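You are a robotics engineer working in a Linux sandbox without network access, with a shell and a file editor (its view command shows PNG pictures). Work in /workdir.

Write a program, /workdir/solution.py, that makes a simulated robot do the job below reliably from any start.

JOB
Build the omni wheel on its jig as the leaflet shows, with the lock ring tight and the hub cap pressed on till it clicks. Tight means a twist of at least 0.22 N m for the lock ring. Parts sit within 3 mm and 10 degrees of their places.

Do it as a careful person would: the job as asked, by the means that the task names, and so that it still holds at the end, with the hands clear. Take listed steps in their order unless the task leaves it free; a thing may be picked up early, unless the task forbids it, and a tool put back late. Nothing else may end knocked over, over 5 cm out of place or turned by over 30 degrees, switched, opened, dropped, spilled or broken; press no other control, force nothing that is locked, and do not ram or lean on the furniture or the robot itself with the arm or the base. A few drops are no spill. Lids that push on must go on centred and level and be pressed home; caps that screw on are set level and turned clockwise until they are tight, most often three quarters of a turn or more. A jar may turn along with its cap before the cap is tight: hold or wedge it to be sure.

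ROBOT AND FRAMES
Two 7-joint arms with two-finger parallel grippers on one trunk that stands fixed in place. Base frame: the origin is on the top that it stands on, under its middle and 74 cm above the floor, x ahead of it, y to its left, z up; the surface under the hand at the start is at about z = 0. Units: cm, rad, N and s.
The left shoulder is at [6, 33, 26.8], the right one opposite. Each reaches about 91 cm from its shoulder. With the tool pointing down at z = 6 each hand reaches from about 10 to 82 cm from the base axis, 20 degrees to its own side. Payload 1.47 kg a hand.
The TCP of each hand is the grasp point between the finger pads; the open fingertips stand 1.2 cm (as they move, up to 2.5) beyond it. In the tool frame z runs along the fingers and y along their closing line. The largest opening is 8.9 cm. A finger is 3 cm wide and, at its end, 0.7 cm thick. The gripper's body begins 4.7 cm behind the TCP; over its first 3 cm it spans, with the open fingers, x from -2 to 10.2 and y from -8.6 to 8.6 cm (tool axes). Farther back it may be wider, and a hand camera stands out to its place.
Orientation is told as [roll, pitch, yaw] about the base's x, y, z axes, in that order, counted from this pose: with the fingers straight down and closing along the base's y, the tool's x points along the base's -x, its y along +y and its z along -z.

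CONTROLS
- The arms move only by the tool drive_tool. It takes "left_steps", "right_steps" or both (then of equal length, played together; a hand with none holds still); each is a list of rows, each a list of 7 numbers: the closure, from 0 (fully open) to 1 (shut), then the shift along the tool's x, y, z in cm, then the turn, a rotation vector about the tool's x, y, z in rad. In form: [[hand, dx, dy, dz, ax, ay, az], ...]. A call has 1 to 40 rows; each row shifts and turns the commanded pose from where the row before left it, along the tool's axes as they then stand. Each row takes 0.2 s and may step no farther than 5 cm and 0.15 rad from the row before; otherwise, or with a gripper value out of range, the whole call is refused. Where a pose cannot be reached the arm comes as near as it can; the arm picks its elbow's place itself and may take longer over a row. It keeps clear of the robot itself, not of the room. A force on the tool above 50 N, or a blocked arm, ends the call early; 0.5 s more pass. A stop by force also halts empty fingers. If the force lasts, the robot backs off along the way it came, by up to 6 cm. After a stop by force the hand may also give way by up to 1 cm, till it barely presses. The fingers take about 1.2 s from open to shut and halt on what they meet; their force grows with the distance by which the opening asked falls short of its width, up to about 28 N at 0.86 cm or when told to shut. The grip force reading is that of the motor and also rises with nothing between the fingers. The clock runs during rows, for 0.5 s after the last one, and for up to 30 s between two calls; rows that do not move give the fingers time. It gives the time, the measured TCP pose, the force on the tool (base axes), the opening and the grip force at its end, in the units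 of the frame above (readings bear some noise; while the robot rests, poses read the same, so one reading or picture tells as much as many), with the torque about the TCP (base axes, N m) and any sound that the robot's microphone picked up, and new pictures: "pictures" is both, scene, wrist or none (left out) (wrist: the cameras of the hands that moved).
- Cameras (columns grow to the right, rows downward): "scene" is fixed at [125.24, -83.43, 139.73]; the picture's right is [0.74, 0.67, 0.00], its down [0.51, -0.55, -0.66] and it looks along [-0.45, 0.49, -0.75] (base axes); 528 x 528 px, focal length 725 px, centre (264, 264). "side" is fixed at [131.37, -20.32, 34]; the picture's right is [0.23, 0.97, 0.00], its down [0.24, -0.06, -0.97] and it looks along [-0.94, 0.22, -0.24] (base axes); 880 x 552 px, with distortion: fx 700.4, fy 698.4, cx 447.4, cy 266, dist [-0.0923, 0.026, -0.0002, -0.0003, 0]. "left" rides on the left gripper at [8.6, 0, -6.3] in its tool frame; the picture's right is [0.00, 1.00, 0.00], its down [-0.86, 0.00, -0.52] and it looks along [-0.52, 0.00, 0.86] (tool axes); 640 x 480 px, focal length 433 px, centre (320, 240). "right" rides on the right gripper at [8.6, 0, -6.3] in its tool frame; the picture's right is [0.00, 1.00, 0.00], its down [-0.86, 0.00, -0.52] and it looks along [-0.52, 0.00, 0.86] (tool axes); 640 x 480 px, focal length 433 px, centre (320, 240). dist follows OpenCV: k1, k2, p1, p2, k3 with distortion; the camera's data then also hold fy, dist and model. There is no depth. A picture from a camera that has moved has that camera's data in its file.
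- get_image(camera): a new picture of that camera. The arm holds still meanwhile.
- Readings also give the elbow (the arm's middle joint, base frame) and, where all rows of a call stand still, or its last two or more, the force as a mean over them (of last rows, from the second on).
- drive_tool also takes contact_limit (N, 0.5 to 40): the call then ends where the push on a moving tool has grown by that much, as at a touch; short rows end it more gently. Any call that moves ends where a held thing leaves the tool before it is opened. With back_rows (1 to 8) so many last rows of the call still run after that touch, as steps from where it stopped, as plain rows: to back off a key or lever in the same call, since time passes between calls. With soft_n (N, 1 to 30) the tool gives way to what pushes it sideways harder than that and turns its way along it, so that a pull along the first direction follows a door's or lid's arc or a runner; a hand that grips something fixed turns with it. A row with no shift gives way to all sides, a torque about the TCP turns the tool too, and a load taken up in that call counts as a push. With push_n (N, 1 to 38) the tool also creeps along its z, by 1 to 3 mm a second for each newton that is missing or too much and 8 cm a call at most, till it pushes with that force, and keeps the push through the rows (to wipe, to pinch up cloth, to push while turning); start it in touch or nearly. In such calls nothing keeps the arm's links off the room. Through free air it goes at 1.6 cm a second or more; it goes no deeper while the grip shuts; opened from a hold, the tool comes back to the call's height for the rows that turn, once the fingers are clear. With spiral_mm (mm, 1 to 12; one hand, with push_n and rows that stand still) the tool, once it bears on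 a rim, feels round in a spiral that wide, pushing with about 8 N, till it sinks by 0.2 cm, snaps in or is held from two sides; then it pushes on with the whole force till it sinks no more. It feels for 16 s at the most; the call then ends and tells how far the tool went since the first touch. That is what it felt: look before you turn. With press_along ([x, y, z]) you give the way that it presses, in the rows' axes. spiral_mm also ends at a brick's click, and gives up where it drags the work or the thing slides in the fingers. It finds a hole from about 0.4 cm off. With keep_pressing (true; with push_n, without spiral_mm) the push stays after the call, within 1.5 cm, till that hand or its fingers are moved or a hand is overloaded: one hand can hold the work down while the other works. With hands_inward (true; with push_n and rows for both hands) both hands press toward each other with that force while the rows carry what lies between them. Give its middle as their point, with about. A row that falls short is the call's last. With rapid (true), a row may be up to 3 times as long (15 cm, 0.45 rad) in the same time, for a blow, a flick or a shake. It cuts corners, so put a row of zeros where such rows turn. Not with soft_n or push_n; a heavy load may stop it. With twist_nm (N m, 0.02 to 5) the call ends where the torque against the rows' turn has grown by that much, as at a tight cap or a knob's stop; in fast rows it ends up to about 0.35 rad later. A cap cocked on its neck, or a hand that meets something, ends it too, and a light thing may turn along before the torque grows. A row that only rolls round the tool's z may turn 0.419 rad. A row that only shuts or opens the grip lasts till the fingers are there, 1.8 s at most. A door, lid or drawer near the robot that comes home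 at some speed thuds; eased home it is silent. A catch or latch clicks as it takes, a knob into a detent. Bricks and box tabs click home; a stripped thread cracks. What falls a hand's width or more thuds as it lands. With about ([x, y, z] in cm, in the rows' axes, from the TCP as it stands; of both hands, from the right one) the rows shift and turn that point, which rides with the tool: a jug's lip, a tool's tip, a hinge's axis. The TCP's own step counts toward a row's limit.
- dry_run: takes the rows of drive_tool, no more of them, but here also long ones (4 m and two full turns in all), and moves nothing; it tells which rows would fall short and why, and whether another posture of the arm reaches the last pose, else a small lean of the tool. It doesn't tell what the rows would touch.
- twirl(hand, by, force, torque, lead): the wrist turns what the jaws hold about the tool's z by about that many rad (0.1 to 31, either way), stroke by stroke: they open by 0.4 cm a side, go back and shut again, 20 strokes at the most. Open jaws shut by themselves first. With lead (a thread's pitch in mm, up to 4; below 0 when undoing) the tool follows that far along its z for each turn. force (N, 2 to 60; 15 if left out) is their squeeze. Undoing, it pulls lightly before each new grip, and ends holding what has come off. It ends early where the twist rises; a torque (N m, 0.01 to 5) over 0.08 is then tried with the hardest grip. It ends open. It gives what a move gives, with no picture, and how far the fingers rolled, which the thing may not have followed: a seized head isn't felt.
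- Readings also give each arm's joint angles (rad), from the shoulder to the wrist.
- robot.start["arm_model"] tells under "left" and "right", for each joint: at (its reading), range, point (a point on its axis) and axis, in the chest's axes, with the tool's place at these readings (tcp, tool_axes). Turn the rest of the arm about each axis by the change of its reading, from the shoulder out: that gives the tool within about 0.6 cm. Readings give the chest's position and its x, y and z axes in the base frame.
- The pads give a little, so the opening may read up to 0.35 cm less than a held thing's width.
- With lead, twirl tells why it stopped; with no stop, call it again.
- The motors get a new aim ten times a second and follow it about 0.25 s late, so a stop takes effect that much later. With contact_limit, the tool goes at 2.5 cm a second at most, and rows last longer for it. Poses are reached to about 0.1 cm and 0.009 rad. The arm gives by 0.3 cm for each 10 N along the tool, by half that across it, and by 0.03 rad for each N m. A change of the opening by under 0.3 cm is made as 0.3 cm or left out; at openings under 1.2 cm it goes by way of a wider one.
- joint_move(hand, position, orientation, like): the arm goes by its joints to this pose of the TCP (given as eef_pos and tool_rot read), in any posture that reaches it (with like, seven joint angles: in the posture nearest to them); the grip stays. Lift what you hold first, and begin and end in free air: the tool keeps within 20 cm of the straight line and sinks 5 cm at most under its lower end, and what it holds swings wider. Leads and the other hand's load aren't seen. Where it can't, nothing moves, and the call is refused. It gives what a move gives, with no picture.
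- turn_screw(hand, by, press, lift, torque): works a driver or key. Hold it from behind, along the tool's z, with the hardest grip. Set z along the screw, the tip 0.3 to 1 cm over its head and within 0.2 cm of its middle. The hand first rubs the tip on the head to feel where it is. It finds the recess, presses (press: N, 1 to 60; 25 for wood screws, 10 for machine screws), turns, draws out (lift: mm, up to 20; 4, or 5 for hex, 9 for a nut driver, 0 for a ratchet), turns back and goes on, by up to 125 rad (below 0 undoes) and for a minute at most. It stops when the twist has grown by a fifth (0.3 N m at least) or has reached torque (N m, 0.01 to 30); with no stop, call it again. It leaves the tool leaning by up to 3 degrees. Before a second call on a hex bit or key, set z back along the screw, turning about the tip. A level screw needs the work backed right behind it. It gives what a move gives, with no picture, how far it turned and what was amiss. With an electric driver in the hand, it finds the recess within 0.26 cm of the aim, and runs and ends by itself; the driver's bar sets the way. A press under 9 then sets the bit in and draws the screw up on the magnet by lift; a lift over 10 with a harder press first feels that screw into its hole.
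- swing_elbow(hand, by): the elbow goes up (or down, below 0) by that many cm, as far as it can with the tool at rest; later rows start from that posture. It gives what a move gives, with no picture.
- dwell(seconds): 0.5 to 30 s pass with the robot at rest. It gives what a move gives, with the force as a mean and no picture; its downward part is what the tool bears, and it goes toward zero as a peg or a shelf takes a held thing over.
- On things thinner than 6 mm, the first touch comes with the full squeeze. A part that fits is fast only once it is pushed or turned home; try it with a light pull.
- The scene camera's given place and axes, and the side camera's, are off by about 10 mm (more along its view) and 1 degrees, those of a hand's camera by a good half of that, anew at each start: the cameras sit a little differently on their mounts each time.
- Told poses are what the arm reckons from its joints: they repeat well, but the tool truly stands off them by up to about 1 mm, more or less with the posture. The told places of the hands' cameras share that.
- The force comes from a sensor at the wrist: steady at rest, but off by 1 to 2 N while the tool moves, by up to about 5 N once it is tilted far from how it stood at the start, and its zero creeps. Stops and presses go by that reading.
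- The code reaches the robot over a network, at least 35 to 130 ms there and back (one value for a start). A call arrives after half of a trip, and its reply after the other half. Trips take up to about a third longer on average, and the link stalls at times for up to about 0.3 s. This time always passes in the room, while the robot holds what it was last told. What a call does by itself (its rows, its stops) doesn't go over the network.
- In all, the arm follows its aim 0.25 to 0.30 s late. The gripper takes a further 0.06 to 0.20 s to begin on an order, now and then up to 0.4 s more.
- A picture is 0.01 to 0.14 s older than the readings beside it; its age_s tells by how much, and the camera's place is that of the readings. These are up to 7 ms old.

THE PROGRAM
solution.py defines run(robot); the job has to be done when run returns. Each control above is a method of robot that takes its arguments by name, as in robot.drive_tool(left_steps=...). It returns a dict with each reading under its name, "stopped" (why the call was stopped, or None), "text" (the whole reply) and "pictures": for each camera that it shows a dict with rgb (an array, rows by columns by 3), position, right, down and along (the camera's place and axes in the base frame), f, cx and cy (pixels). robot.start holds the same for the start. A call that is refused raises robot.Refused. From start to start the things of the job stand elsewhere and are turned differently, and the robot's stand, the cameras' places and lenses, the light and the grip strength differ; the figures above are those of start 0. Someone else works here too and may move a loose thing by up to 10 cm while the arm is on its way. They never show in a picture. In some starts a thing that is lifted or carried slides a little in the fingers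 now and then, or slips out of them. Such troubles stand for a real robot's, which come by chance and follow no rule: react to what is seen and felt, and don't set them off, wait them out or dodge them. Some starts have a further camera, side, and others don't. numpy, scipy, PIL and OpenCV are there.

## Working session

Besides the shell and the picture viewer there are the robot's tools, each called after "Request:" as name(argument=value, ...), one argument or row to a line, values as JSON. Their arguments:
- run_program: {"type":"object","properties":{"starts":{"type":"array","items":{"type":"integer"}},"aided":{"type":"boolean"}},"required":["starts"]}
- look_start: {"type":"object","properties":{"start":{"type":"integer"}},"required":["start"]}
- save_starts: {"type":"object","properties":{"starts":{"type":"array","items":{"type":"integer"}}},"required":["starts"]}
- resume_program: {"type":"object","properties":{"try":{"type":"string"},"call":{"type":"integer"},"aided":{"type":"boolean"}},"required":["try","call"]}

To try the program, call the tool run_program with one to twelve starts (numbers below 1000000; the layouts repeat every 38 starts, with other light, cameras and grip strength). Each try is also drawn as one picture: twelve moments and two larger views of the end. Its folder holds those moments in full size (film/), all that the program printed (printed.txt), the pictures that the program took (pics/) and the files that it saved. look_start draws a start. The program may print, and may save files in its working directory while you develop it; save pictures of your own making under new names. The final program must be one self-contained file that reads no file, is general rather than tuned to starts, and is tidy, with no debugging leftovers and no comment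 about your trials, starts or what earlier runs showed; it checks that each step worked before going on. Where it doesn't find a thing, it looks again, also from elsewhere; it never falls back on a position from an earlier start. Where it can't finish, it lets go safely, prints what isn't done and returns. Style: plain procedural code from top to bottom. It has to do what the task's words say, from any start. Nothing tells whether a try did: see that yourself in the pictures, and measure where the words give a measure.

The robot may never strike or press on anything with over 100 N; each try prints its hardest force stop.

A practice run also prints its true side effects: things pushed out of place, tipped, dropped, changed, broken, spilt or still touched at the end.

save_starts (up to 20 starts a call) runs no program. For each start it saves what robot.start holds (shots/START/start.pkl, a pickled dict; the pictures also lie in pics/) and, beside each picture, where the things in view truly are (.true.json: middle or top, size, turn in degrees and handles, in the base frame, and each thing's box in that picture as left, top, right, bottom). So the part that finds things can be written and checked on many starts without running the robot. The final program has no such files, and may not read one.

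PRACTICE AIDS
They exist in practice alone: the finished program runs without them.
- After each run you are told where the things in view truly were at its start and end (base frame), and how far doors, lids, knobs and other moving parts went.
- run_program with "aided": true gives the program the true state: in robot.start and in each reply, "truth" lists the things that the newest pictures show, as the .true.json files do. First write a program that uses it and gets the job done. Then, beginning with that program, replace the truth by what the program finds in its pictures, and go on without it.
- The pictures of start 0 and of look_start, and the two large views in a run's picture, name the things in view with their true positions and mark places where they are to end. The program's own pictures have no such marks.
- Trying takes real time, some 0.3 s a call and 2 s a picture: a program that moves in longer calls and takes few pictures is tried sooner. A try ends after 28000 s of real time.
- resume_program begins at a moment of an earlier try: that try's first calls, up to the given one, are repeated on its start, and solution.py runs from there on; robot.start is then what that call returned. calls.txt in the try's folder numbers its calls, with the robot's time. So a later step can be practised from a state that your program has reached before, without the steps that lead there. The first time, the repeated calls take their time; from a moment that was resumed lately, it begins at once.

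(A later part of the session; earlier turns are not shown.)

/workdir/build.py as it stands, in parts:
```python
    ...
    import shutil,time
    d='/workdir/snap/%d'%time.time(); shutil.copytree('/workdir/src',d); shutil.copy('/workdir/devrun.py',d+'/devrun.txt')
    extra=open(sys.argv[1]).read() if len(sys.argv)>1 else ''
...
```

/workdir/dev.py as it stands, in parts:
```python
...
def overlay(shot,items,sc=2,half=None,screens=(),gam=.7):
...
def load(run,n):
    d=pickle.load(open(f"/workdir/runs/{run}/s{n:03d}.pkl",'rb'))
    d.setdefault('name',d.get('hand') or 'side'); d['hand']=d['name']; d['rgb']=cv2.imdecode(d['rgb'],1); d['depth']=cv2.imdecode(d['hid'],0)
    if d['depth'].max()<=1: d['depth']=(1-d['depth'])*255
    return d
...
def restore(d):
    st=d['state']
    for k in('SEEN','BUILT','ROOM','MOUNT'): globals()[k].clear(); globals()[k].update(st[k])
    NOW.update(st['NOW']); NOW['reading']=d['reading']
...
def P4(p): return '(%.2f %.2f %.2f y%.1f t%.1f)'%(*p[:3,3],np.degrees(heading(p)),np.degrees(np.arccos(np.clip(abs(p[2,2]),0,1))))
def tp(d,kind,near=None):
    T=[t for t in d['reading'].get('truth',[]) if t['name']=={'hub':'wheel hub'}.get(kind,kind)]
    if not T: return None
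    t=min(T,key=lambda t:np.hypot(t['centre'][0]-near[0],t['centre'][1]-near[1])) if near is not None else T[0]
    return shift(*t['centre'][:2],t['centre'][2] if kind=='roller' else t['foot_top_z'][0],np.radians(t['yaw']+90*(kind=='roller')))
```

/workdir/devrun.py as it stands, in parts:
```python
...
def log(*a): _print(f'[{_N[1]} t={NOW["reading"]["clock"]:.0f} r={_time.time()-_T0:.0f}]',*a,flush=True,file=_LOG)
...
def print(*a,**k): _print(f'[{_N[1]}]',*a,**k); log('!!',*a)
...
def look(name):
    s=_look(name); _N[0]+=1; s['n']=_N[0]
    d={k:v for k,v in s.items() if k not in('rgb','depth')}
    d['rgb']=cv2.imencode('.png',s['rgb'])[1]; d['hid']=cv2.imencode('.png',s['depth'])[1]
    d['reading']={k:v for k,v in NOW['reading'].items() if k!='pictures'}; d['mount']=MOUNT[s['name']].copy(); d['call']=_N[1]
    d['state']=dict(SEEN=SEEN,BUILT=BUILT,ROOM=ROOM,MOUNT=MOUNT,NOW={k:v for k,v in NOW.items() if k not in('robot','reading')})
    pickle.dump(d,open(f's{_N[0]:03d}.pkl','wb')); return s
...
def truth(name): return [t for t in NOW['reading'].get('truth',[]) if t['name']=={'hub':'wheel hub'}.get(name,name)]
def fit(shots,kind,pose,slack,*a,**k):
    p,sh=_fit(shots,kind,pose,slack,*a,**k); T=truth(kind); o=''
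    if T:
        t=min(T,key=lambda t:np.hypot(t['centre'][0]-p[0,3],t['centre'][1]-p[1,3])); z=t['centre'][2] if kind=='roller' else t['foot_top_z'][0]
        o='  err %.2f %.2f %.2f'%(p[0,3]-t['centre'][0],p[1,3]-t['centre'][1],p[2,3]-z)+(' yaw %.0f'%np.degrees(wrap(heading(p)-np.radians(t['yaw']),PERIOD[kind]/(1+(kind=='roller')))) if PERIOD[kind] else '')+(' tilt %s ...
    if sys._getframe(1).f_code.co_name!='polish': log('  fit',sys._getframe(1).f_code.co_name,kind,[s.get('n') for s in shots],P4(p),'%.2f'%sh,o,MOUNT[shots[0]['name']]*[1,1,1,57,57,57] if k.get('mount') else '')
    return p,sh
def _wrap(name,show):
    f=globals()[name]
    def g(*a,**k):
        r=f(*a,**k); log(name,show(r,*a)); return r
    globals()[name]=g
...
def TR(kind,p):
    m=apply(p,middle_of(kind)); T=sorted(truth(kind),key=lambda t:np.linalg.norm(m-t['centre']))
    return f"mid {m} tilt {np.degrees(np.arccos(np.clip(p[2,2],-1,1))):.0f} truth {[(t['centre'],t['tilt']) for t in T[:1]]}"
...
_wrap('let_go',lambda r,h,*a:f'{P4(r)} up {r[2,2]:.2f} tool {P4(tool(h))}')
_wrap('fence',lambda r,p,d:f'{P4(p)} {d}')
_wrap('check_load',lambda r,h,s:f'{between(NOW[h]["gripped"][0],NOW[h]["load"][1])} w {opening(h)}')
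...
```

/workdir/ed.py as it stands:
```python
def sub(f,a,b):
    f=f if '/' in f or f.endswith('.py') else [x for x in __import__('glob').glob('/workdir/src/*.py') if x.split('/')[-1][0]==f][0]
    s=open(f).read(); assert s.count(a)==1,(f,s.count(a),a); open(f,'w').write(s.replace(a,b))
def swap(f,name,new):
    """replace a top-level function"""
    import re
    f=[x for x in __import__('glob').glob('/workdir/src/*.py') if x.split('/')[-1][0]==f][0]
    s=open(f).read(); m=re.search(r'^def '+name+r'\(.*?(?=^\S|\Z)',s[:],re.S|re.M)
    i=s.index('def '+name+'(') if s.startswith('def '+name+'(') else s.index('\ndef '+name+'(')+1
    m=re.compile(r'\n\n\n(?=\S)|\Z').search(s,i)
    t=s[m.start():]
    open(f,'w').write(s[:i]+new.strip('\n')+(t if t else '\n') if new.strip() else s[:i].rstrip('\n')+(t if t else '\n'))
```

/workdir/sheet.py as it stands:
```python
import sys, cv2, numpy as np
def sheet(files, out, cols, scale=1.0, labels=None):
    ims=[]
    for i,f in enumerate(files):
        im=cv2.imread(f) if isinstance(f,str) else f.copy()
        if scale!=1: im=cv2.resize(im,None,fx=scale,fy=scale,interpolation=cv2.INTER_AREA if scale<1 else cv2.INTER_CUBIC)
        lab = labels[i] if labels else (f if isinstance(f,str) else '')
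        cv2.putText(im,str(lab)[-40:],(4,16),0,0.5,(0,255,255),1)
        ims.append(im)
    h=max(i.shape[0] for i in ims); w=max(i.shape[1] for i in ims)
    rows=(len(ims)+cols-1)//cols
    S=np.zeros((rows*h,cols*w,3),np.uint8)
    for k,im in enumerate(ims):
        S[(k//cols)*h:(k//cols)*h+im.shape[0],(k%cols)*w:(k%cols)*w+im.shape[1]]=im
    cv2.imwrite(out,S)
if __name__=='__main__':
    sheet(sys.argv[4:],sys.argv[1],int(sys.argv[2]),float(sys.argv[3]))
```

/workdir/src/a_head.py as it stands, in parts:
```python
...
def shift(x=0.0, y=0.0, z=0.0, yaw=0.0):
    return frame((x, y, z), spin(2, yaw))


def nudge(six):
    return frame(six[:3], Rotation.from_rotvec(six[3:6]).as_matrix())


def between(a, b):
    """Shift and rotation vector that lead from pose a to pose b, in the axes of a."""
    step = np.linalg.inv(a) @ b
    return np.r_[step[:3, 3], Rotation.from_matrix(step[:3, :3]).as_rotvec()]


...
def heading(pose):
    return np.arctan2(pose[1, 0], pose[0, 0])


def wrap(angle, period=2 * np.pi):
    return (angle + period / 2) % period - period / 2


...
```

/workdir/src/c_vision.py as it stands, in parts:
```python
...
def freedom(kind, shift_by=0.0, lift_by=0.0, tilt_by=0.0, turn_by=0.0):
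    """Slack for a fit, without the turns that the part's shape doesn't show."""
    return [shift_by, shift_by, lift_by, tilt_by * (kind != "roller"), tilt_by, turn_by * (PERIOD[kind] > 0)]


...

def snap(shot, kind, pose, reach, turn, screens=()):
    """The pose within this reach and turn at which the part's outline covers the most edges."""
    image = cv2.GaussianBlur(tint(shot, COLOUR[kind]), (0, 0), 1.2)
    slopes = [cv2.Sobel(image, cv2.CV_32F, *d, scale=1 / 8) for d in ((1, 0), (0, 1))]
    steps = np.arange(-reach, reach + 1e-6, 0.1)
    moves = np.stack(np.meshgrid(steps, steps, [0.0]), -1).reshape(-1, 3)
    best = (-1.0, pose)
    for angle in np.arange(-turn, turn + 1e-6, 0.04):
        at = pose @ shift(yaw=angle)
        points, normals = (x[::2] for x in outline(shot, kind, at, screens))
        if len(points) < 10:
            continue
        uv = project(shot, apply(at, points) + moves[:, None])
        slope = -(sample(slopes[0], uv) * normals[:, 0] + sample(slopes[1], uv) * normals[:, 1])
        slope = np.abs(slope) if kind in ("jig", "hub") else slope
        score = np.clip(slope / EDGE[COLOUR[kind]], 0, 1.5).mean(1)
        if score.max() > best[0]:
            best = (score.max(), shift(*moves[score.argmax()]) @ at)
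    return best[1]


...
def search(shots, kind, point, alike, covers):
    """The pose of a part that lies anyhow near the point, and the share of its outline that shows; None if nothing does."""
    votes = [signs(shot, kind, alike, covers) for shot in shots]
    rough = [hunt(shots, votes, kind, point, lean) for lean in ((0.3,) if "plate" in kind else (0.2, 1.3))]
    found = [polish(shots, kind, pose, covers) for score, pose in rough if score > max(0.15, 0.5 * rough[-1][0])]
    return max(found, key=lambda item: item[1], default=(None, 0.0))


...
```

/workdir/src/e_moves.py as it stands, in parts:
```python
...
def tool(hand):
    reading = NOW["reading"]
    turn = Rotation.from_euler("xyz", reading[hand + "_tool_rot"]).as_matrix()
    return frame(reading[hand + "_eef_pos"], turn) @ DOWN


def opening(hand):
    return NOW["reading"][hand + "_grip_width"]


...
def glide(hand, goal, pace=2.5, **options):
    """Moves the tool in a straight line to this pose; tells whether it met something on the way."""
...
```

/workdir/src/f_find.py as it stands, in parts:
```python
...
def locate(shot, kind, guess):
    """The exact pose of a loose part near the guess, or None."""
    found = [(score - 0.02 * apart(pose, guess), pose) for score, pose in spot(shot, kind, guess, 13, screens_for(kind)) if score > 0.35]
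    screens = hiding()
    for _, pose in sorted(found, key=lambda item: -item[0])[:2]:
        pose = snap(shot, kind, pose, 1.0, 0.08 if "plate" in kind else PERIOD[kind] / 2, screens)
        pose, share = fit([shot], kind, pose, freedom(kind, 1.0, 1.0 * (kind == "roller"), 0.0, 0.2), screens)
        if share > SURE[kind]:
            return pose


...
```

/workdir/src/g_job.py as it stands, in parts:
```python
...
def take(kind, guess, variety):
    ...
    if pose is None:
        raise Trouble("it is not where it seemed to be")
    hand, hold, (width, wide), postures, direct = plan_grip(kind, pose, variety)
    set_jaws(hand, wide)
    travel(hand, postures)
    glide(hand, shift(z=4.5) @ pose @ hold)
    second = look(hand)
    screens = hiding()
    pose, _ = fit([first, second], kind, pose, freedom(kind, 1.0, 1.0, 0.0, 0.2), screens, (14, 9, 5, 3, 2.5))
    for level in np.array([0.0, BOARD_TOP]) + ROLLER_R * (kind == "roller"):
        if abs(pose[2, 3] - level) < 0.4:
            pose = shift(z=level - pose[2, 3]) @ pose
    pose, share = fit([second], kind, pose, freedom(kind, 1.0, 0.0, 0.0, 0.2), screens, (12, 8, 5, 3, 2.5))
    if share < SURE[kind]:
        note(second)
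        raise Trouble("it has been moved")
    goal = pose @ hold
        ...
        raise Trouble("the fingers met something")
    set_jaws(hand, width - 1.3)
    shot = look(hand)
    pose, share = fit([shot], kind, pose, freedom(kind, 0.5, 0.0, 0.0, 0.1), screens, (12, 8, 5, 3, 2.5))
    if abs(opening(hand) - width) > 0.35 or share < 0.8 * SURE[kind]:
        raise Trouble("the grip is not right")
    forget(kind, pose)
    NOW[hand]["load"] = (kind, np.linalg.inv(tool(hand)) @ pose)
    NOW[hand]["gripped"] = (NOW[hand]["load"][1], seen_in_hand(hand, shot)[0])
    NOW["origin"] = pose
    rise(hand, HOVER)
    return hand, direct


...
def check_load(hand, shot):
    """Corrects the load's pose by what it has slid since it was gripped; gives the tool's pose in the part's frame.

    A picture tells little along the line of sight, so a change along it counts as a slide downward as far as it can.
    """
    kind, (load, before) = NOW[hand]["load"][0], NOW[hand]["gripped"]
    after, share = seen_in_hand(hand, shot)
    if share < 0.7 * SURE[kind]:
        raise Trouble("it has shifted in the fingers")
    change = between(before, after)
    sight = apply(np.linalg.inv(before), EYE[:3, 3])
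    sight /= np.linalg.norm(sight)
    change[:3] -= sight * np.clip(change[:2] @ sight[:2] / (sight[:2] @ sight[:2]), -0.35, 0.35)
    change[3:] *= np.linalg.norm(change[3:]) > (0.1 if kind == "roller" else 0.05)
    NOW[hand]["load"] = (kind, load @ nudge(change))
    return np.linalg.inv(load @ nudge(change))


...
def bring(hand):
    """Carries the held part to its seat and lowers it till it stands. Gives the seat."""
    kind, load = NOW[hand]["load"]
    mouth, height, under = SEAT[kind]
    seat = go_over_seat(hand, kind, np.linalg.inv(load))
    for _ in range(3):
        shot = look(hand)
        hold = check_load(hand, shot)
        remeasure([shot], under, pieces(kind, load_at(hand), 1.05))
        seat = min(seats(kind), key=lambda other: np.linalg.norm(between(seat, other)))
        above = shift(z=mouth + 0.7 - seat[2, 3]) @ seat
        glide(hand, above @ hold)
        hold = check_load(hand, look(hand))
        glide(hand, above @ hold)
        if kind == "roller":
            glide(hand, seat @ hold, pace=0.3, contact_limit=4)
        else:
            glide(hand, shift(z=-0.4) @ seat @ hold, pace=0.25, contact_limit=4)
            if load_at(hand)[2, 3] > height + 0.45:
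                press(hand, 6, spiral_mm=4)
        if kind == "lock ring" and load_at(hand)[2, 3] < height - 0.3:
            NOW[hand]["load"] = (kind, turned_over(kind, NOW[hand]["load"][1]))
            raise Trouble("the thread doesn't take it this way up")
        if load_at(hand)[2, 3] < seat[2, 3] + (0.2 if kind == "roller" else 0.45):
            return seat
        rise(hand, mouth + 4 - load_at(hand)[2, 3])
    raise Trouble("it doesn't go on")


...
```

```bash
cd /workdir; grep -n "hub" runs/026_start7/log.txt | head -60 | cut -c1-200; ls runs | tail -30 | tr '\n' ' '
```

```text
5:[38 t=91 r=150] plan_grip hub (28.83 -13.04 0.00 y0.0 t0.0) left lean 0.00 direct True q [ 1.11  0.43 -0.    2.07  0.    0.65  2.68]
6:[42 t=99 r=159]   fit locate hub [11] (28.13 -14.67 0.00 y-15.6 t0.0) 0.84   err -0.07 0.03 0.00 yaw 0 
7:[42 t=99 r=159] plan_grip hub (28.13 -14.67 0.00 y-15.6 t0.0) left lean 0.00 direct True q [ 1.14  0.46  0.    2.02 -0.    0.67  2.43]
8:[47 t=105 r=164]   fit take hub [11, 12] (28.12 -14.68 -0.01 y-16.0 t0.0) 0.83   err -0.08 0.02 -0.01 yaw -0 
9:[47 t=105 r=164]   fit take hub [12] (28.12 -14.68 0.00 y-16.1 t0.0) 0.85   err -0.08 0.02 0.00 yaw -0 
10:[52 t=111 r=169]   fit take hub [13] (28.09 -14.71 0.00 y-15.7 t0.0) 0.83   err -0.01 -0.01 0.00 yaw 0 
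11:[52 t=111 r=169]   fit seen_in_hand hub [13] (28.10 -14.69 -0.02 y-15.7 t0.7) 0.84   err -0.00 0.01 -0.02 yaw 0 
12:[52 t=111 r=169]   fit seen_in_hand hub [13] (28.10 -14.69 -0.02 y-15.7 t0.7) 0.85   err -0.00 0.01 -0.02 yaw 0 
13:[56 t=116 r=174]   fit seen_in_hand hub [14] (41.49 -5.18 9.54 y-30.0 t3.4) 0.28   err -0.01 -0.08 0.34 yaw 1 
14:[56 t=116 r=174]   fit seen_in_hand hub [14] (41.90 -4.65 9.97 y-30.5 t7.3) 0.35   err 0.40 0.45 0.77 yaw 0 
17:[59 t=118 r=177]   fit seen_in_hand hub [15] (41.49 -4.85 4.47 y-30.1 t0.7) 0.15   err 0.09 0.15 1.07 yaw -0 tilt 6 
18:[59 t=118 r=177]   fit seen_in_hand hub [15] (41.64 -4.63 5.85 y-30.2 t17.4) 0.32   err 0.24 0.37 2.45 yaw -0 tilt 6 
22:[67 t=143 r=199]   fit seen_in_hand hub [16] (41.68 -4.81 8.06 y-29.6 t3.3) 0.27   err 0.28 0.49 2.66 yaw 0 tilt 6 
23:[67 t=143 r=199]   fit seen_in_hand hub [16] (42.12 -4.32 10.01 y-30.0 t9.3) 0.32   err 0.72 0.98 4.61 yaw 0 tilt 6 
27:[69 t=145 r=201] !! hub: stopped in row 1 (left hand): the force on the tool passed its limit at 58 N (the readings are from after the stop); the commanded pose is now the measured one
30:[85 t=171 r=218]   fit judge hub [17, 18, 19] (41.48 -4.90 2.74 y88.8 t3.0) 0.17   err 11.38 0.20 2.74 yaw -1 
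31:[85 t=171 r=218] judge hub False None
32:[97 t=188 r=259] hunt hub 0.95 mid [30.45 -4.49  2.83] tilt 6 truth [([30.1, -5.1, 2.8], 0)]
33:[97 t=188 r=266] hunt hub 0.95 mid [30.34 -4.64  2.74] tilt 1 truth [([30.1, -5.1, 2.8], 0)]
34:[97 t=188 r=293] polish hub [20, 21, 22] 0.72 mid [30.16 -5.02  2.69] tilt 1 truth [([30.1, -5.1, 2.8], 0)]
35:[97 t=188 r=313] polish hub [20, 21, 22] 0.73 mid [30.14 -5.03  2.67] tilt 1 truth [([30.1, -5.1, 2.8], 0)]
36:[107 t=219 r=353] hunt hub 0.90 mid [30.57 -4.68  2.72] tilt 0 truth [([30.1, -5.1, 2.8], 0)]
37:[107 t=219 r=361] hunt hub 0.89 mid [30.57 -4.68  2.72] tilt 0 truth [([30.1, -5.1, 2.8], 0)]
38:[107 t=219 r=389] polish hub [23, 24, 25] 0.71 mid [30.12 -5.02  2.73] tilt 0 truth [([30.1, -5.1, 2.8], 0)]
39:[107 t=219 r=413] polish hub [23, 24, 25] 0.70 mid [30.12 -5.02  2.73] tilt 0 truth [([30.1, -5.1, 2.8], 0)]
40:[107 t=219 r=413] examine hub mid [30.12 -5.02  2.82] tilt 0 truth [([30.1, -5.1, 2.8], 0)]
41:[107 t=219 r=418] plan_grip hub (30.11 -5.04 0.00 y-150.2 t0.0) right lean -0.00 direct True q [ 0.86  0.06 -0.    2.61  0.    0.47 -0.18]
42:[116 t=252 r=438]   fit locate hub [26] (30.18 -5.08 0.00 y29.4 t0.0) 0.79   err 0.08 0.02 0.00 yaw -1 
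43:[116 t=252 r=438] plan_grip hub (30.18 -5.08 0.00 y29.4 t0.0) right lean 0.00 direct True q [ 0.86  0.06 -0.    2.61  0.    0.47 -0.18]
44:[121 t=259 r=442]   fit take hub [26, 27] (30.17 -5.11 -0.07 y29.3 t0.0) 0.82   err 0.07 -0.01 -0.07 yaw -1 
45:[121 t=259 r=442]   fit take hub [27] (30.19 -5.07 0.00 y29.3 t0.0) 0.83   err 0.09 0.03 0.00 yaw -1 
46:[126 t=265 r=447]   fit take hub [28] (30.18 -5.08 0.00 y29.1 t0.0) 0.82   err 0.08 0.02 0.00 yaw 0 
47:[126 t=265 r=447]   fit seen_in_hand hub [28] (30.17 -5.10 -0.05 y29.2 t0.5) 0.82   err 0.07 -0.00 -0.05 yaw 0 
48:[126 t=265 r=447]   fit seen_in_hand hub [28] (30.17 -5.10 -0.05 y29.2 t0.5) 0.83   err 0.07 -0.00 -0.05 yaw 0 
49:[130 t=270 r=452]   fit seen_in_hand hub [29] (41.44 -5.01 9.77 y30.4 t0.3) 0.85   err 0.04 -0.01 -0.03 yaw 0 
50:[130 t=270 r=452]   fit seen_in_hand hub [29] (41.44 -5.01 9.77 y30.3 t0.3) 0.86   err 0.04 -0.01 -0.03 yaw 0 
53:[133 t=274 r=456]   fit seen_in_hand hub [30] (41.54 -5.15 4.42 y29.8 t0.3) 0.80   err 0.04 -0.05 0.02 yaw -0 
54:[133 t=274 r=456]   fit seen_in_hand hub [30] (41.54 -5.15 4.41 y29.8 t0.4) 0.79   err 0.04 -0.05 0.01 yaw -0 
59:[147 t=295 r=470]   fit judge hub [31, 32, 33] (41.53 -5.11 2.38 y89.7 t0.2) 0.78   err 0.03 -0.11 -0.12 yaw -0 
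60:[147 t=295 r=470] judge hub True [-0.03  0.02 -0.12 -0.    0.   -0.  ]
61:[147 t=295 r=470] mount =========== hub done
81:[220 t=412 r=626]   fit judge hub [46, 47, 48] (41.54 -5.09 2.38 y89.6 t0.2) 0.79   err 0.04 -0.09 -0.12 yaw -0 
82:[220 t=412 r=626] judge hub True [-0.    0.02 -0.12  0.    0.   -0.  ]
94:[238 t=434 r=653]   fit remeasure hub [52] (41.55 -5.05 2.50 y89.6 t0.0) 0.78   err 0.05 -0.05 0.00 yaw -0 
95:[238 t=434 r=653]   fit remeasure hub [52] (41.56 -5.05 2.50 y89.8 t0.0) 0.80   err 0.06 -0.05 0.00 yaw -0 
96:[238 t=434 r=654]   fit remeasure hub [52] (41.55 -5.05 2.50 y89.3 t0.0) 0.80   err 0.05 -0.05 0.00 yaw -1 
97:[238 t=434 r=654]   fit remeasure hub [52] (41.56 -5.05 2.50 y90.1 t0.0) 0.81   err 0.06 -0.05 0.00 yaw 0 
98:[238 t=434 r=654]   fit remeasure hub [52] (41.56 -5.06 2.50 y89.1 t0.0) 0.83   err 0.06 -0.06 0.00 yaw -1 
468:[748 t=1247 r=1662] plan_grip hub cap (38.12 -19.09 0.00 y0.0 t0.0) right lean -0.00 direct True q [ 0.41  0.05  0.    2.68 -0.    0.41 -2.21]
469:[752 t=1252 r=1667]   fit locate hub cap [154] (38.27 -19.53 0.00 y0.0 t0.0) 0.96   err -0.13 -0.03 0.00 
470:[752 t=1252 r=1667] plan_grip hub cap (38.27 -19.53 0.00 y0.0 t0.0) right lean -0.00 direct True q [ 0.4   0.04  0.    2.69 -0.    0.41 -2.22]
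471:[757 t=1256 r=1671]   fit take hub cap [154, 155] (38.30 -19.56 -0.05 y0.0 t0.0) 0.98   err -0.10 -0.06 -0.05 
472:[757 t=1256 r=1671]   fit take hub cap [155] (38.27 -19.54 0.00 y0.0 t0.0) 0.99   err -0.13 -0.04 0.00 
473:[762 t=1263 r=1677]   fit take hub cap [156] (38.30 -19.56 0.00 y0.0 t0.0) 0.95   err -0.10 -0.06 0.00 
474:[762 t=1263 r=1677]   fit seen_in_hand hub cap [156] (38.26 -19.54 0.05 y-0.0 t0.3) 0.96   err -0.14 -0.04 0.05 
475:[762 t=1263 r=1677]   fit seen_in_hand hub cap [156] (38.25 -19.54 0.06 y-0.0 t0.1) 0.96   err -0.15 -0.04 0.06 
476:[766 t=1268 r=1684]   fit seen_in_hand hub cap [157] (41.49 -5.15 12.18 y15.6 t2.0) 0.87   err -0.11 -0.05 0.08 
477:[766 t=1268 r=1684]   fit seen_in_hand hub cap [157] (41.31 -5.05 12.34 y15.7 t6.2) 0.43   err -0.29 0.05 0.24 
480:[769 t=1271 r=1688]   fit seen_in_hand hub cap [158] (41.28 -5.07 8.92 y15.5 t1.4) 0.88   err -0.22 -0.07 0.12 
481:[769 t=1271 r=1688]   fit seen_in_hand hub cap [158] (41.26 -5.06 8.93 y15.5 t1.9) 0.88   err -0.24 -0.06 0.13 
023_start0 023_start11 023_start13 023_start15 023_start16 023_start21 023_start22 023_start24 023_start27 023_start3 023_start37 023_start7 024_start1 024_start3 025_start0 025_start11 025_start13 025_start7 026_start0 026_start11 026_start13 026_start15 026_start16 026_start21 026_start22 026_start24 026_start27 026_start3 026_start37 026_start7 
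```

```bash
cd /workdir; cat > /tmp/c1.py <<'E'
import sys; sys.path.insert(0,'/workdir')
exec(open('/workdir/dev.py').read())
ims=[]
for n in (13,14,15):
    d=load('026_start7',n); restore(d); MOUNT[d['name']]=d['mount']; h=d['name']
    t=[t for t in d['reading']['truth'] if t['name']=='wheel hub'][0]; print(n,t, opening(h))
    pose=tool(h)@NOW[h]['load'][1] if NOW[h]['load'] else tp(d,'hub')
    ims.append(overlay(d,[('hub',pose)],sc=2,half=130))
cv2.imwrite('/tmp/o.png',np.hstack(ims))
E
python3 /tmp/c1.py
```

```text
13 {'name': 'wheel hub', 'centre': [28.1, -14.7, 2.8], 'size': [4.3, 4.3, 5.6], 'yaw': 44.0, 'tilt': 0, 'foot_top_z': [0.0, 5.6]} 2.81
14 {'name': 'wheel hub', 'centre': [41.5, -5.1, 12.0], 'size': [4.3, 4.3, 5.6], 'yaw': 29.0, 'tilt': 0, 'foot_top_z': [9.2, 14.8]} 2.81
15 {'name': 'wheel hub', 'centre': [41.4, -5.0, 6.5], 'size': [4.3, 4.3, 5.6], 'yaw': 30.0, 'tilt': 6, 'foot_top_z': [3.4, 9.5]} 2.81
```

View /tmp/o.png

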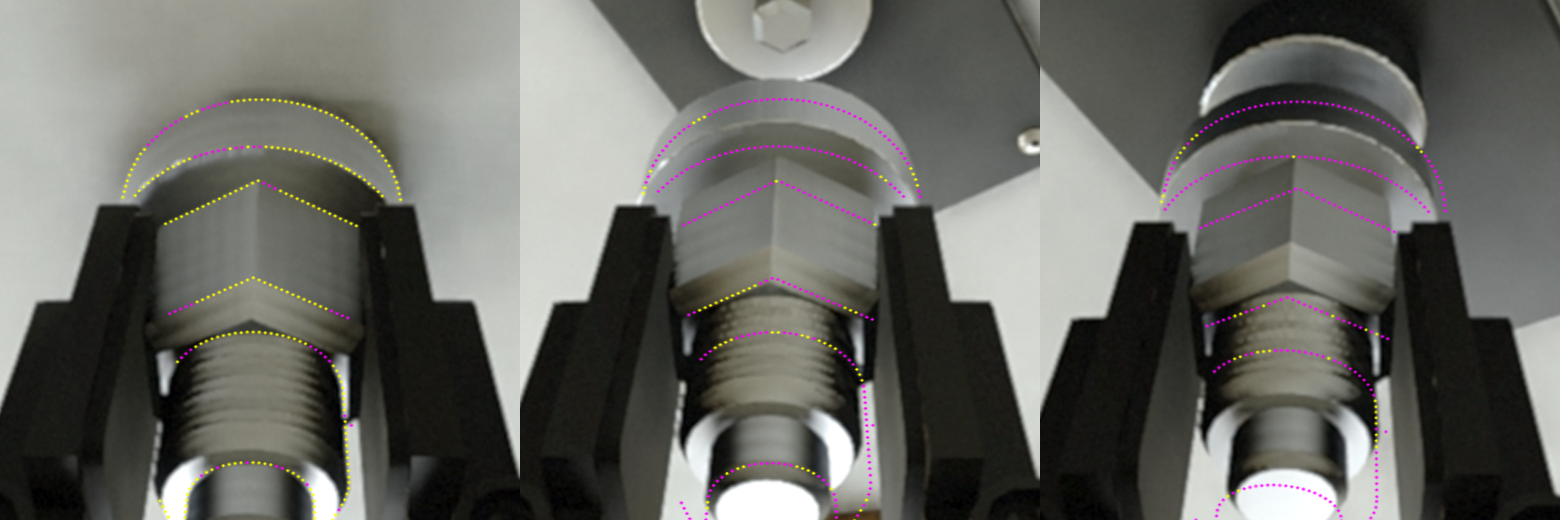

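```bash
cd /workdir; cat > /tmp/e1.py <<'E'
from ed import *
swap('g','seen_in_hand','''
def seen_in_hand(hand, shot, enough=0.0):
    """The load's pose in the tool's frame as the picture shows it, and how well it shows; it can move only along the pads."""
    kind, load = NOW[hand]["load"]
    best = (None, -1.0)
    for scatter in np.r_[0.0, np.full(50, 1.0), np.full(10, 0.3)]:
        slide = nudge(scatter * DICE.uniform((-0.4, 0, -0.3, 0, -0.15, 0), (0.4, 0, 1.0, 0, 0.15, 0)))
        start = best[0] @ np.linalg.inv(tool(hand) @ load) @ tool(hand) if 0 < scatter < 1 else tool(hand)
        found = fit([shot], kind, start @ slide @ load, [0.5, 0.05, 0.5, 0.01, 0.2, 0.01], (), (12, 8, 5, 3, 2.5)[2 * (scatter < 1):],
                    about=start)
        best = max(best, found, key=lambda item: item[1])
        if best[1] >= enough:
            break
    return np.linalg.inv(tool(hand)) @ best[0], best[1]
''')
E
PYTHONPATH=. python3 /tmp/e1.py; cat > /tmp/c2.py <<'E'
import sys,time,re; sys.path.insert(0,'/workdir')
exec(open('/workdir/dev.py').read())
import os
rows=[]
for run in sorted(glob.glob('/workdir/runs/02[0-6]_*')):
    if not os.path.exists(run+'/log.txt'): continue
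    last={}
    seq=[]
    for l in open(run+'/log.txt'):
        m=re.search(r'fit (seen_in_hand|take) (.*?) \[(\d+)\] \(.*?\) (\d\.\d\d)',l)
        if m: seq.append((m.group(1),m.group(2),int(m.group(3)),float(m.group(4))))
    by={}
    for f,k,n,s in seq:
        by.setdefault(n,{'kind':k,'take':False,'s':0})
        if f=='take': by[n]['take']=True
        else: by[n]['s']=max(by[n]['s'],s); by[n]['in']=True
    g=None
    for n in sorted(by):
        b=by[n]
        if not b.get('in'): continue
        if b['take']: g=(n,b['s'])
        elif g: rows.append((run.split('/')[-1],b['kind'],g[0],n,g[1],b['s']))
pickle.dump(rows,open('/tmp/rows.pkl','wb'))
for k in PARTS:
    r=np.array([x[5]/x[4] for x in rows if x[1]==k]); print(k,len(r),np.percentile(r,[0,1,2,5,10,25,50]))
print([x for x in rows if x[5]/x[4]<0.72])
E
python3 /tmp/c2.py
```

```text
hub 78 [0.376 0.376 0.396 0.742 0.92  0.989 1.035]
grooved plate 61 [0.828 0.828 0.828 0.84  0.867 0.911 0.975]
roller 344 [0.758 0.78  0.787 0.813 0.839 0.88  0.941]
cover plate 42 [0.759 0.759 0.759 0.782 0.812 0.868 0.913]
lock ring 50 [0.859 0.866 0.873 0.891 0.905 0.949 0.986]
hub cap 32 [0.863 0.867 0.872 0.878 0.889 0.939 1.026]
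[('025_start7', 'hub', 13, 15, 0.86, 0.38), ('026_start7', 'hub', 13, 14, 0.85, 0.35), ('026_start7', 'hub', 13, 15, 0.85, 0.32), ('026_start7', 'hub', 13, 16, 0.85, 0.32)]
```

```bash
cd /workdir; cat > /tmp/e2.py <<'E'
from ed import *
swap('g','seen_in_hand','''
def seen_in_hand(hand, shot, enough=0.0):
    """The load's pose in the tool's frame as the picture shows it, and how well it shows.

    It is looked for further along the pads until enough of its outline shows.
    """
    kind, load = NOW[hand]["load"]
    slack = [0.5, 0.05, 0.5, 0.01, 0.2, 0.01]
    best = fit([shot], kind, tool(hand) @ load, slack, (), (5, 3, 2.5), about=tool(hand))
    for _ in range(60):
        if best[1] < enough:
            slid = tool(hand) @ nudge(DICE.uniform((-0.4, 0, -0.3, 0, -0.15, 0), (0.4, 0, 1.0, 0, 0.15, 0)))
            best = max(best, fit([shot], kind, slid @ load, slack, (), (12, 8, 5, 3, 2.5), about=slid), key=lambda item: item[1])
    return np.linalg.inv(tool(hand)) @ best[0], best[1]
''')
sub('g','''seen_in_hand(hand, shot)[0])''','''*seen_in_hand(hand, shot))''')
sub('g','''    kind, (load, before) = NOW[hand]["load"][0], NOW[hand]["gripped"]
    after, share = seen_in_hand(hand, shot)
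    if share < 0.7 * SURE[kind]:''','''    kind, (load, before, usual) = NOW[hand]["load"][0], NOW[hand]["gripped"]
    after, share = seen_in_hand(hand, shot, 0.8 * usual)
    if share < 0.62 * usual:''')
E
PYTHONPATH=. python3 /tmp/e2.py; cat > /tmp/c3.py <<'E'
import sys,time,re; sys.path.insert(0,'/workdir')
exec(open('/workdir/dev.py').read())
rows=pickle.load(open('/tmp/rows.pkl','rb'))
rng=np.random.default_rng(1)
def one(r,fake=None):
    run,kind,n0,n,s0,s=r
    d=load(run,n); restore(d); h=d['name']; MOUNT[h]=d['mount']
    l0,before=NOW[h]['gripped'][:2]
    NOW[h]['gripped']=(l0,before,s0); NOW[h]['load']=(kind,l0)
    ref=None
    if fake is not None:
        ref,_=seen_in_hand(h,d,0.8*s0)
        NOW[h]['load']=(kind,nudge(fake)@ref)
    t=time.time(); a,sh=seen_in_hand(h,d,0.8*s0)
    if fake is None:
        hold=check_load(h,d); p=tool(h)@np.linalg.inv(hold); T=[t for t in d['reading']['truth'] if t['name']=='wheel hub'][0]
        print(r,'%.2f'%sh,P4(p),T['centre'],T['foot_top_z'],T['tilt'],'%.1fs'%(time.time()-t))
    else: print(r,'%.2f'%sh,fake,between(ref,a),'%.1fs'%(time.time()-t))
for r in rows:
    if r[5]/r[4]<0.8 and r[1]=='hub': one(r)
for k in PARTS:
    R=[r for r in rows if r[1]==k and r[0][:3] in('025','026')]
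    for i in rng.choice(len(R),5): one(R[i],np.array([rng.uniform(-.2,.2),0,-rng.uniform(.3,.8),0,rng.uniform(-.08,.08),0]))
E
python3 /tmp/c3.py
```

```text
('025_start7', 'hub', 13, 15, 0.86, 0.38) 0.79 (41.46 -4.90 4.16 y-29.8 t0.2) [41.5, -5.0, 6.9] [4.1, 9.7] 0 0.2s
('026_start15', 'hub', 27, 28, 0.88, 0.7) 0.92 (31.55 -25.16 9.51 y-30.1 t0.1) [31.5, -25.1, 12.3] [9.5, 15.1] 0 0.1s
('026_start7', 'hub', 13, 14, 0.85, 0.35) 0.89 (41.50 -5.08 9.24 y-30.1 t0.1) [41.5, -5.1, 12.0] [9.2, 14.8] 0 0.1s
('026_start7', 'hub', 13, 15, 0.85, 0.32) 0.78 (41.15 -5.19 3.67 y-29.8 t6.3) [41.4, -5.0, 6.5] [3.4, 9.5] 6 0.1s
('026_start7', 'hub', 13, 16, 0.85, 0.32) 0.82 (41.51 -4.81 6.01 y-29.1 t6.4) [41.4, -5.3, 8.6] [5.4, 11.7] 6 0.1s
('026_start16', 'hub', 31, 33, 0.79, 0.85) 0.85 [ 0.179  0.    -0.456  0.    -0.012  0.   ] [ 0.     0.001  0.002 -0.    -0.     0.   ] 0.0s
('026_start21', 'hub', 38, 39, 0.89, 0.89) 0.89 [ 0.131  0.    -0.505  0.     0.008  0.   ] [ 0.    -0.    -0.001  0.    -0.     0.001] 0.1s
('026_start3', 'hub', 37, 39, 0.79, 0.85) 0.86 [-0.189  0.    -0.677  0.     0.006  0.   ] [-0.001 -0.001 -0.005  0.    -0.001 -0.001] 0.0s
('026_start7', 'hub', 28, 29, 0.83, 0.86) 0.74 [-0.068  0.    -0.694  0.    -0.031  0.   ] [-0.018 -0.011 -0.039  0.001 -0.003  0.001] 0.0s
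('025_start13', 'hub', 13, 15, 0.89, 0.89) 0.89 [-0.019  0.    -0.367  0.    -0.016  0.   ] [-0.001 -0.001 -0.002 -0.    -0.     0.003] 0.1s
('025_start7', 'grooved plate', 44, 46, 0.78, 0.76) 0.75 [ 0.1    0.    -0.44   0.    -0.002  0.   ] [ 0. -0. -0.  0.  0. -0.] 0.0s
('026_start37', 'grooved plate', 63, 65, 0.8, 0.76) 0.76 [ 0.192  0.    -0.781  0.     0.036  0.   ] [ 0.  0.  0. -0. -0.  0.] 0.1s
('026_start0', 'grooved plate', 80, 82, 0.83, 0.72) 0.72 [ 0.016  0.    -0.438  0.    -0.054  0.   ] [-0. -0. -0. -0.  0.  0.] 0.0s
('026_start16', 'grooved plate', 54, 56, 0.79, 0.8) 0.80 [ 0.188  0.    -0.558  0.    -0.061  0.   ] [-0.  0.  0.  0.  0.  0.] 0.1s
('026_start11', 'grooved plate', 69, 70, 0.85, 0.8) 0.80 [ 0.049  0.    -0.688  0.     0.018  0.   ] [-0.  0.  0.  0.  0.  0.] 0.1s
('026_start3', 'roller', 65, 67, 0.91, 0.9) 0.90 [-0.016  0.    -0.331  0.     0.023  0.   ] [ 0.008  0.001  0.009 -0.    -0.003  0.   ] 0.0s
('026_start37', 'roller', 111, 113, 0.91, 0.76) 0.77 [ 0.141  0.    -0.596  0.    -0.038  0.   ] [-0.006  0.002 -0.007  0.     0.007 -0.003] 0.0s
('026_start15', 'roller', 97, 98, 0.91, 0.86) 0.86 [ 0.136  0.    -0.555  0.     0.002  0.   ] [ 0.043 -0.001  0.054  0.    -0.026  0.001] 0.0s
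('025_start13', 'roller', 53, 54, 0.96, 0.84) 0.83 [ 0.101  0.    -0.374  0.     0.051  0.   ] [ 0.027  0.     0.034  0.001 -0.015 -0.001] 0.0s
('026_start27', 'roller', 120, 122, 0.92, 0.94) 0.94 [ 0.073  0.    -0.694  0.    -0.049  0.   ] [ 0.028  0.     0.034  0.    -0.015 -0.001] 0.0s
('026_start16', 'cover plate', 131, 132, 0.74, 0.74) 0.73 [-0.167  0.    -0.728  0.     0.058  0.   ] [ 0.001  0.001  0.001  0.     0.    -0.   ] 0.1s
('026_start16', 'cover plate', 131, 133, 0.74, 0.74) 0.74 [ 0.151  0.    -0.536  0.    -0.036  0.   ] [ 0.017 -0.006  0.001  0.     0.005 -0.003] 0.1s
('026_start3', 'cover plate', 149, 150, 0.88, 0.88) 0.79 [-0.197  0.    -0.623  0.     0.035  0.   ] [ 0.047  0.001 -0.03   0.001 -0.001 -0.   ] 0.1s
('026_start13', 'cover plate', 92, 94, 0.9, 0.82) 0.77 [ 0.134  0.    -0.441  0.    -0.046  0.   ] [-0.005 -0.005  0.001  0.001 -0.002 -0.002] 0.1s
('025_start7', 'cover plate', 115, 117, 0.85, 0.69) 0.72 [ 0.056  0.    -0.703  0.     0.074  0.   ] [-0.002 -0.005  0.003  0.    -0.    -0.   ] 0.1s
('026_start37', 'lock ring', 140, 142, 0.78, 0.74) 0.73 [-0.031  0.    -0.595  0.    -0.076  0.   ] [-0.001 -0.001 -0.     0.002  0.    -0.   ] 0.0s
('026_start0', 'lock ring', 180, 182, 0.69, 0.7) 0.70 [ 0.069  0.    -0.76   0.     0.052  0.   ] [ 0.006 -0.001 -0.004 -0.001 -0.    -0.001] 0.0s
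('025_start13', 'lock ring', 118, 120, 0.79, 0.75) 0.72 [ 0.154  0.    -0.63   0.    -0.041  0.   ] [-0.01   0.004 -0.011  0.001  0.002 -0.   ] 0.0s
('026_start16', 'lock ring', 157, 158, 0.7, 0.7) 0.68 [ 0.107  0.    -0.406  0.     0.053  0.   ] [ 0.002 -0.009  0.018 -0.01   0.001 -0.   ] 0.0s
('026_start13', 'lock ring', 147, 148, 0.84, 0.83) 0.83 [-0.175  0.    -0.713  0.    -0.054  0.   ] [-0.002  0.007  0.013  0.007  0.001  0.   ] 0.0s
('026_start7', 'hub cap', 156, 157, 0.96, 0.87) 0.84 [ 0.077  0.    -0.389  0.    -0.017  0.   ] [ 0.     0.003  0.003  0.002 -0.002  0.   ] 0.0s
('025_start7', 'hub cap', 131, 132, 0.99, 0.97) 0.96 [-0.198  0.    -0.431  0.    -0.013  0.   ] [ 0.002  0.008 -0.007  0.002 -0.001  0.   ] 0.0s
('026_start16', 'hub cap', 188, 190, 0.97, 1.0) 1.00 [-0.158  0.    -0.617  0.    -0.019  0.   ] [ 0.015  0.001  0.014  0.    -0.004 -0.   ] 0.0s
('026_start37', 'hub cap', 150, 151, 0.94, 0.97) 0.99 [ 0.09   0.    -0.627  0.    -0.011  0.   ] [ 0.005 -0.005  0.007 -0.001 -0.001  0.   ] 0.0s
('026_start16', 'hub cap', 188, 189, 0.97, 1.0) 1.00 [ 0.147  0.    -0.616  0.     0.05   0.   ] [ 0.006 -0.002  0.006 -0.001 -0.001 -0.   ] 0.0s
```

```bash
cd /workdir; grep -n "hub\b" runs/026_start37/log.txt | head -24 | cut -c1-200; grep -h "fit locate hub \[" runs/02[0-6]_*/log.txt | sed 's/.*) \(0\.[0-9]*\) .*yaw \(-*[0-9]*\).*/\1 \2/' | tr '\n' ';'
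```

```text
5:[37 t=86 r=149] plan_grip hub (48.52 -17.52 0.00 y0.0 t0.0) left lean 0.00 direct True q [ 0.87  0.87  0.    1.3  -0.    0.97  2.44]
6:[41 t=94 r=155]   fit locate hub [11] (48.43 -18.59 0.00 y-4.1 t0.0) 0.66   err 0.03 0.01 0.00 yaw -28 
7:[41 t=94 r=156] plan_grip hub (48.43 -18.59 0.00 y-4.1 t0.0) left lean 0.00 direct True q [ 0.88  0.9   0.    1.24 -0.    1.    2.38]
8:[46 t=99 r=159]   fit take hub [11, 12] (48.42 -18.58 0.07 y-2.6 t0.0) 0.68   err 0.02 0.02 0.07 yaw -27 
9:[46 t=99 r=159]   fit take hub [12] (48.42 -18.63 0.00 y5.3 t0.0) 0.74   err 0.02 -0.03 0.00 yaw -19 
10:[51 t=105 r=163]   fit take hub [13] (48.33 -18.64 0.00 y23.5 t0.0) 0.94   err -0.07 -0.04 0.00 yaw -0 
11:[51 t=105 r=163] !! hub: the grip is not right
12:[63 t=124 r=203] hunt hub 0.88 mid [ 48.11 -18.33   2.87] tilt 7 truth [([48.4, -18.6, 2.8], 0)]
13:[63 t=124 r=211] hunt hub 0.89 mid [ 48.51 -18.65   1.25] tilt 109 truth [([48.4, -18.6, 2.8], 0)]
14:[63 t=124 r=236] polish hub [14, 15, 16] 0.74 mid [ 48.34 -18.73   2.5 ] tilt 2 truth [([48.4, -18.6, 2.8], 0)]
15:[63 t=124 r=261] polish hub [14, 15, 16] 0.75 mid [ 48.34 -18.73   2.51] tilt 1 truth [([48.4, -18.6, 2.8], 0)]
16:[73 t=155 r=295] hunt hub 0.84 mid [ 48.29 -18.42   2.85] tilt 4 truth [([48.4, -18.6, 2.8], 0)]
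17:[73 t=155 r=301] hunt hub 0.82 mid [ 48.35 -18.38   2.83] tilt 3 truth [([48.4, -18.6, 2.8], 0)]
18:[73 t=155 r=329] polish hub [17, 18, 19] 0.74 mid [ 48.35 -18.71   2.55] tilt 1 truth [([48.4, -18.6, 2.8], 0)]
19:[73 t=155 r=353] polish hub [17, 18, 19] 0.75 mid [ 48.35 -18.71   2.56] tilt 1 truth [([48.4, -18.6, 2.8], 0)]
20:[73 t=155 r=353] examine hub mid [ 48.35 -18.71   2.83] tilt 1 truth [([48.4, -18.6, 2.8], 0)]
21:[73 t=155 r=354] plan_grip hub (48.33 -18.75 0.00 y23.9 t0.0) left lean -0.00 direct True q [ 0.89  0.9  -0.    1.24  0.    1.   -2.36]
22:[77 t=176 r=370]   fit locate hub [20] (48.16 -18.68 0.00 y2.2 t0.0) 0.48   err -0.24 -0.08 0.00 yaw -22 
23:[77 t=176 r=371] plan_grip hub (48.16 -18.68 0.00 y2.2 t0.0) left lean 0.00 direct True q [ 0.89  0.9  -0.    1.25  0.    0.99  2.5 ]
24:[82 t=187 r=377]   fit take hub [20, 21] (48.34 -18.71 -0.11 y24.3 t0.0) 0.77   err -0.06 -0.11 -0.11 yaw 0 
25:[82 t=187 r=377]   fit take hub [21] (48.35 -18.65 0.00 y24.1 t0.0) 0.90   err -0.05 -0.05 0.00 yaw 0 
26:[87 t=193 r=381]   fit take hub [22] (48.23 -18.69 0.00 y24.3 t0.0) 0.94   err -0.07 0.01 0.00 yaw 0 
27:[87 t=193 r=381]   fit seen_in_hand hub [22] (48.23 -18.66 0.01 y24.3 t0.3) 0.94   err -0.07 0.04 0.01 yaw 0 
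28:[87 t=193 r=381]   fit seen_in_hand hub [22] (48.23 -18.66 0.01 y24.3 t0.3) 0.94   err -0.07 0.04 0.01 yaw 0 
0.83 -0;0.83 -0;0.66 2;0.82 1;0.60 4;0.78 0;0.88 -0;0.82 -0;0.85 0;0.75 1;0.49 -27;0.38 9;0.39 -9;0.29 -12;0.83 0;0.84 -0;0.91 0;0.77 0;0.86 -0;0.77 -0;0.85 -0;0.85 0;0.83 -0;0.41 -5;0.80 -0;0.86 -0;0.74 1;0.90 -0;0.52 15;0.83 0;0.83 -0;0.74 0;0.80 -0;0.26 0;0.25 18;0.83 0;0.75 -0;0.81 0;0.15 1;0.29 -23;0.21 12;0.27 -1;0.33 -24;0.82 -1;0.80 -0;0.82 1;0.33 24;0.17 17;0.19 18;0.77 0;0.89 -0;0.77 -1;0.83 0;0.79 0;0.89 0;0.84 -0;0.87 -0;0.70 1;0.83 -1;0.56 -25;0.86 -0;0.71 22;0.83 1;0.78 -0;0.84 -0;0.80 0;0.83 0;0.79 -0;0.86 -0;0.84 0;0.80 -0;0.82 0;0.93 0;0.87 -0;0.82 0;0.82 -0;0.86 -1;0.68 2;0.72 1;0.68 -0;0.45 14;0.64 6;0.77 0;0.87 -0;0.86 -0;0.67 -0;0.66 -28;0.48 -22;0.46 -11;0.84 0;0.79 -1;
```

```bash
cd /workdir; cat > /tmp/e3.py <<'E'
from ed import *
sub('c','''def snap(shot''','''def fit_round(shots, kind, pose, slack, screens, spans):
    """Like fit, but the hub, which is nearly round, is tried at several turns."""
    turns = np.arange(-3, 3) * SIXTH / 6 if kind == "hub" else [0.0]
    return max((fit(shots, kind, pose @ shift(yaw=turn), slack, screens, spans) for turn in turns), key=lambda found: found[1])


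def snap(shot''')
sub('f','''        pose, share = fit([shot], kind, pose, freedom(kind, 1.0, 1.0 * (kind == "roller"), 0.0, 0.2), screens)
''','''        pose, share = fit_round([shot], kind, pose, freedom(kind, 1.0, 1.0 * (kind == "roller"), 0.0, 0.2), screens, (8, 5, 3, 2.5))
''')
sub('g','''pose, _ = fit([first, second]''','''pose, _ = fit_round([first, second]''')
sub('g','''        glide(hand, above @ hold)
        hold = check_load(hand, look(hand))
        glide(hand, above @ hold)
''','''        glide(hand, above @ hold, contact_limit=8)
        hold = check_load(hand, look(hand))
        glide(hand, above @ hold, contact_limit=8)
''')
sub('devrun.py',"""!='polish': log('  fit',sys._getframe(1).f_code.co_name,""","""not in('polish','<genexpr>'): log('  fit',sys._getframe(1).f_code.co_name,""")
sub('devrun.py',"""_wrap('fence'""","""_wrap('fit_round',lambda r,s,k,*a:f'{k} {[x["n"] for x in s]} {P4(r[0])} {r[1]:.2f} {TR(k,r[0])} {[t["yaw"] for t in truth(k)][:1]}')
_wrap('seen_in_hand',lambda r,h,s,*a:f'{r[1]:.2f} {a}')
_wrap('fence'""")
E
PYTHONPATH=. python3 /tmp/e3.py; sed -i "s/co_name not in('polish','<genexpr>')/co_name not in('polish','<genexpr>','seen_in_hand')/; s/co_namenot in('polish','<genexpr>')/co_name not in('polish','<genexpr>','seen_in_hand')/" devrun.py; grep -n "polish'" devrun.py | cut -c1-150
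cat > /tmp/c4.py <<'E'
import sys,time,re; sys.path.insert(0,'/workdir')
exec(open('/workdir/dev.py').read())
for run in sorted(glob.glob('/workdir/runs/02[1-6]_*')):
    L=open(run+'/log.txt').read().split('\n')
    for i,l in enumerate(L):
        m=re.search(r'fit locate hub \[(\d+)\] \((\S+) (\S+) .*?\) (\d\.\d\d)   err (\S+) (\S+) (\S+) yaw (-?\d+)$',l)
        if m and abs(int(m.group(8)))>3 and abs(float(m.group(5)))<1 and abs(float(m.group(6)))<1 and abs(float(m.group(7)))<.2:
            d=load(run.split('/')[-1],int(m.group(1))); restore(d); MOUNT[d['name']]=d['mount']
            t=time.time(); p=locate(d,'hub',shift(float(m.group(2)),float(m.group(3)))); T=tp(d,'hub')
            print(run[-12:],m.group(1),m.group(4),m.group(8),None if p is None else (between(T,p)[:2],round(np.degrees(wrap(heading(p)-heading(T),SIXTH)))),'%.1f'%(time.time()-t))
E
python3 /tmp/c4.py
```

```text
41:    if sys._getframe(1).f_code.co_name not in('polish','<genexpr>','seen_in_hand'): log('  fit',sys._getframe(1).f_code.co_name,kind,[s.get('n') fo
53:_wrap('polish',lambda r,s,k,*a:f'{k} {[x["n"] for x in s]} {r[1]:.2f} {TR(k,r[0])}')Traceback (most recent call last):
  File "/tmp/c4.py", line 4, in <module>
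    L=open(run+'/log.txt').read().split('\n')
      ~~~~^^^^^^^^^^^^^^^^
FileNotFoundError: [Errno 2] No such file or directory: '/workdir/runs/024_start1/log.txt'
```

```bash
cd /workdir; sed -i 's/02\[1-6\]_/02[12356]_/' /tmp/c4.py; python3 /tmp/c4.py
```

```text
(no output)
```

```bash
cd /workdir; sed -i 's/yaw (-?\\d+)\$/yaw (-?\\d+) *$/' /tmp/c4.py; python3 /tmp/c4.py
```

```text
/021_start32 11 0.41 -5 (array([ 0.922, -0.321]), 19) 0.3
/021_start37 11 0.52 15 (array([-0.061,  0.006]), 0) 0.3
/023_start27 11 0.56 -25 (array([-0.135, -0.096]), 0) 0.3
/023_start37 11 0.71 22 (array([-0.025,  0.001]), 0) 0.3
/026_start24 29 0.45 14 (array([-0.013, -0.002]), -1) 0.3
/026_start27 11 0.64 6 (array([-0.123, -0.142]), 0) 0.3
/026_start37 11 0.66 -28 (array([-0.025, -0.021]), 0) 0.3
/026_start37 20 0.48 -22 (array([0.045, 0.176]), 0) 0.3
/026_start37 38 0.46 -11 (array([-0.069,  0.025]), 0) 0.3
```

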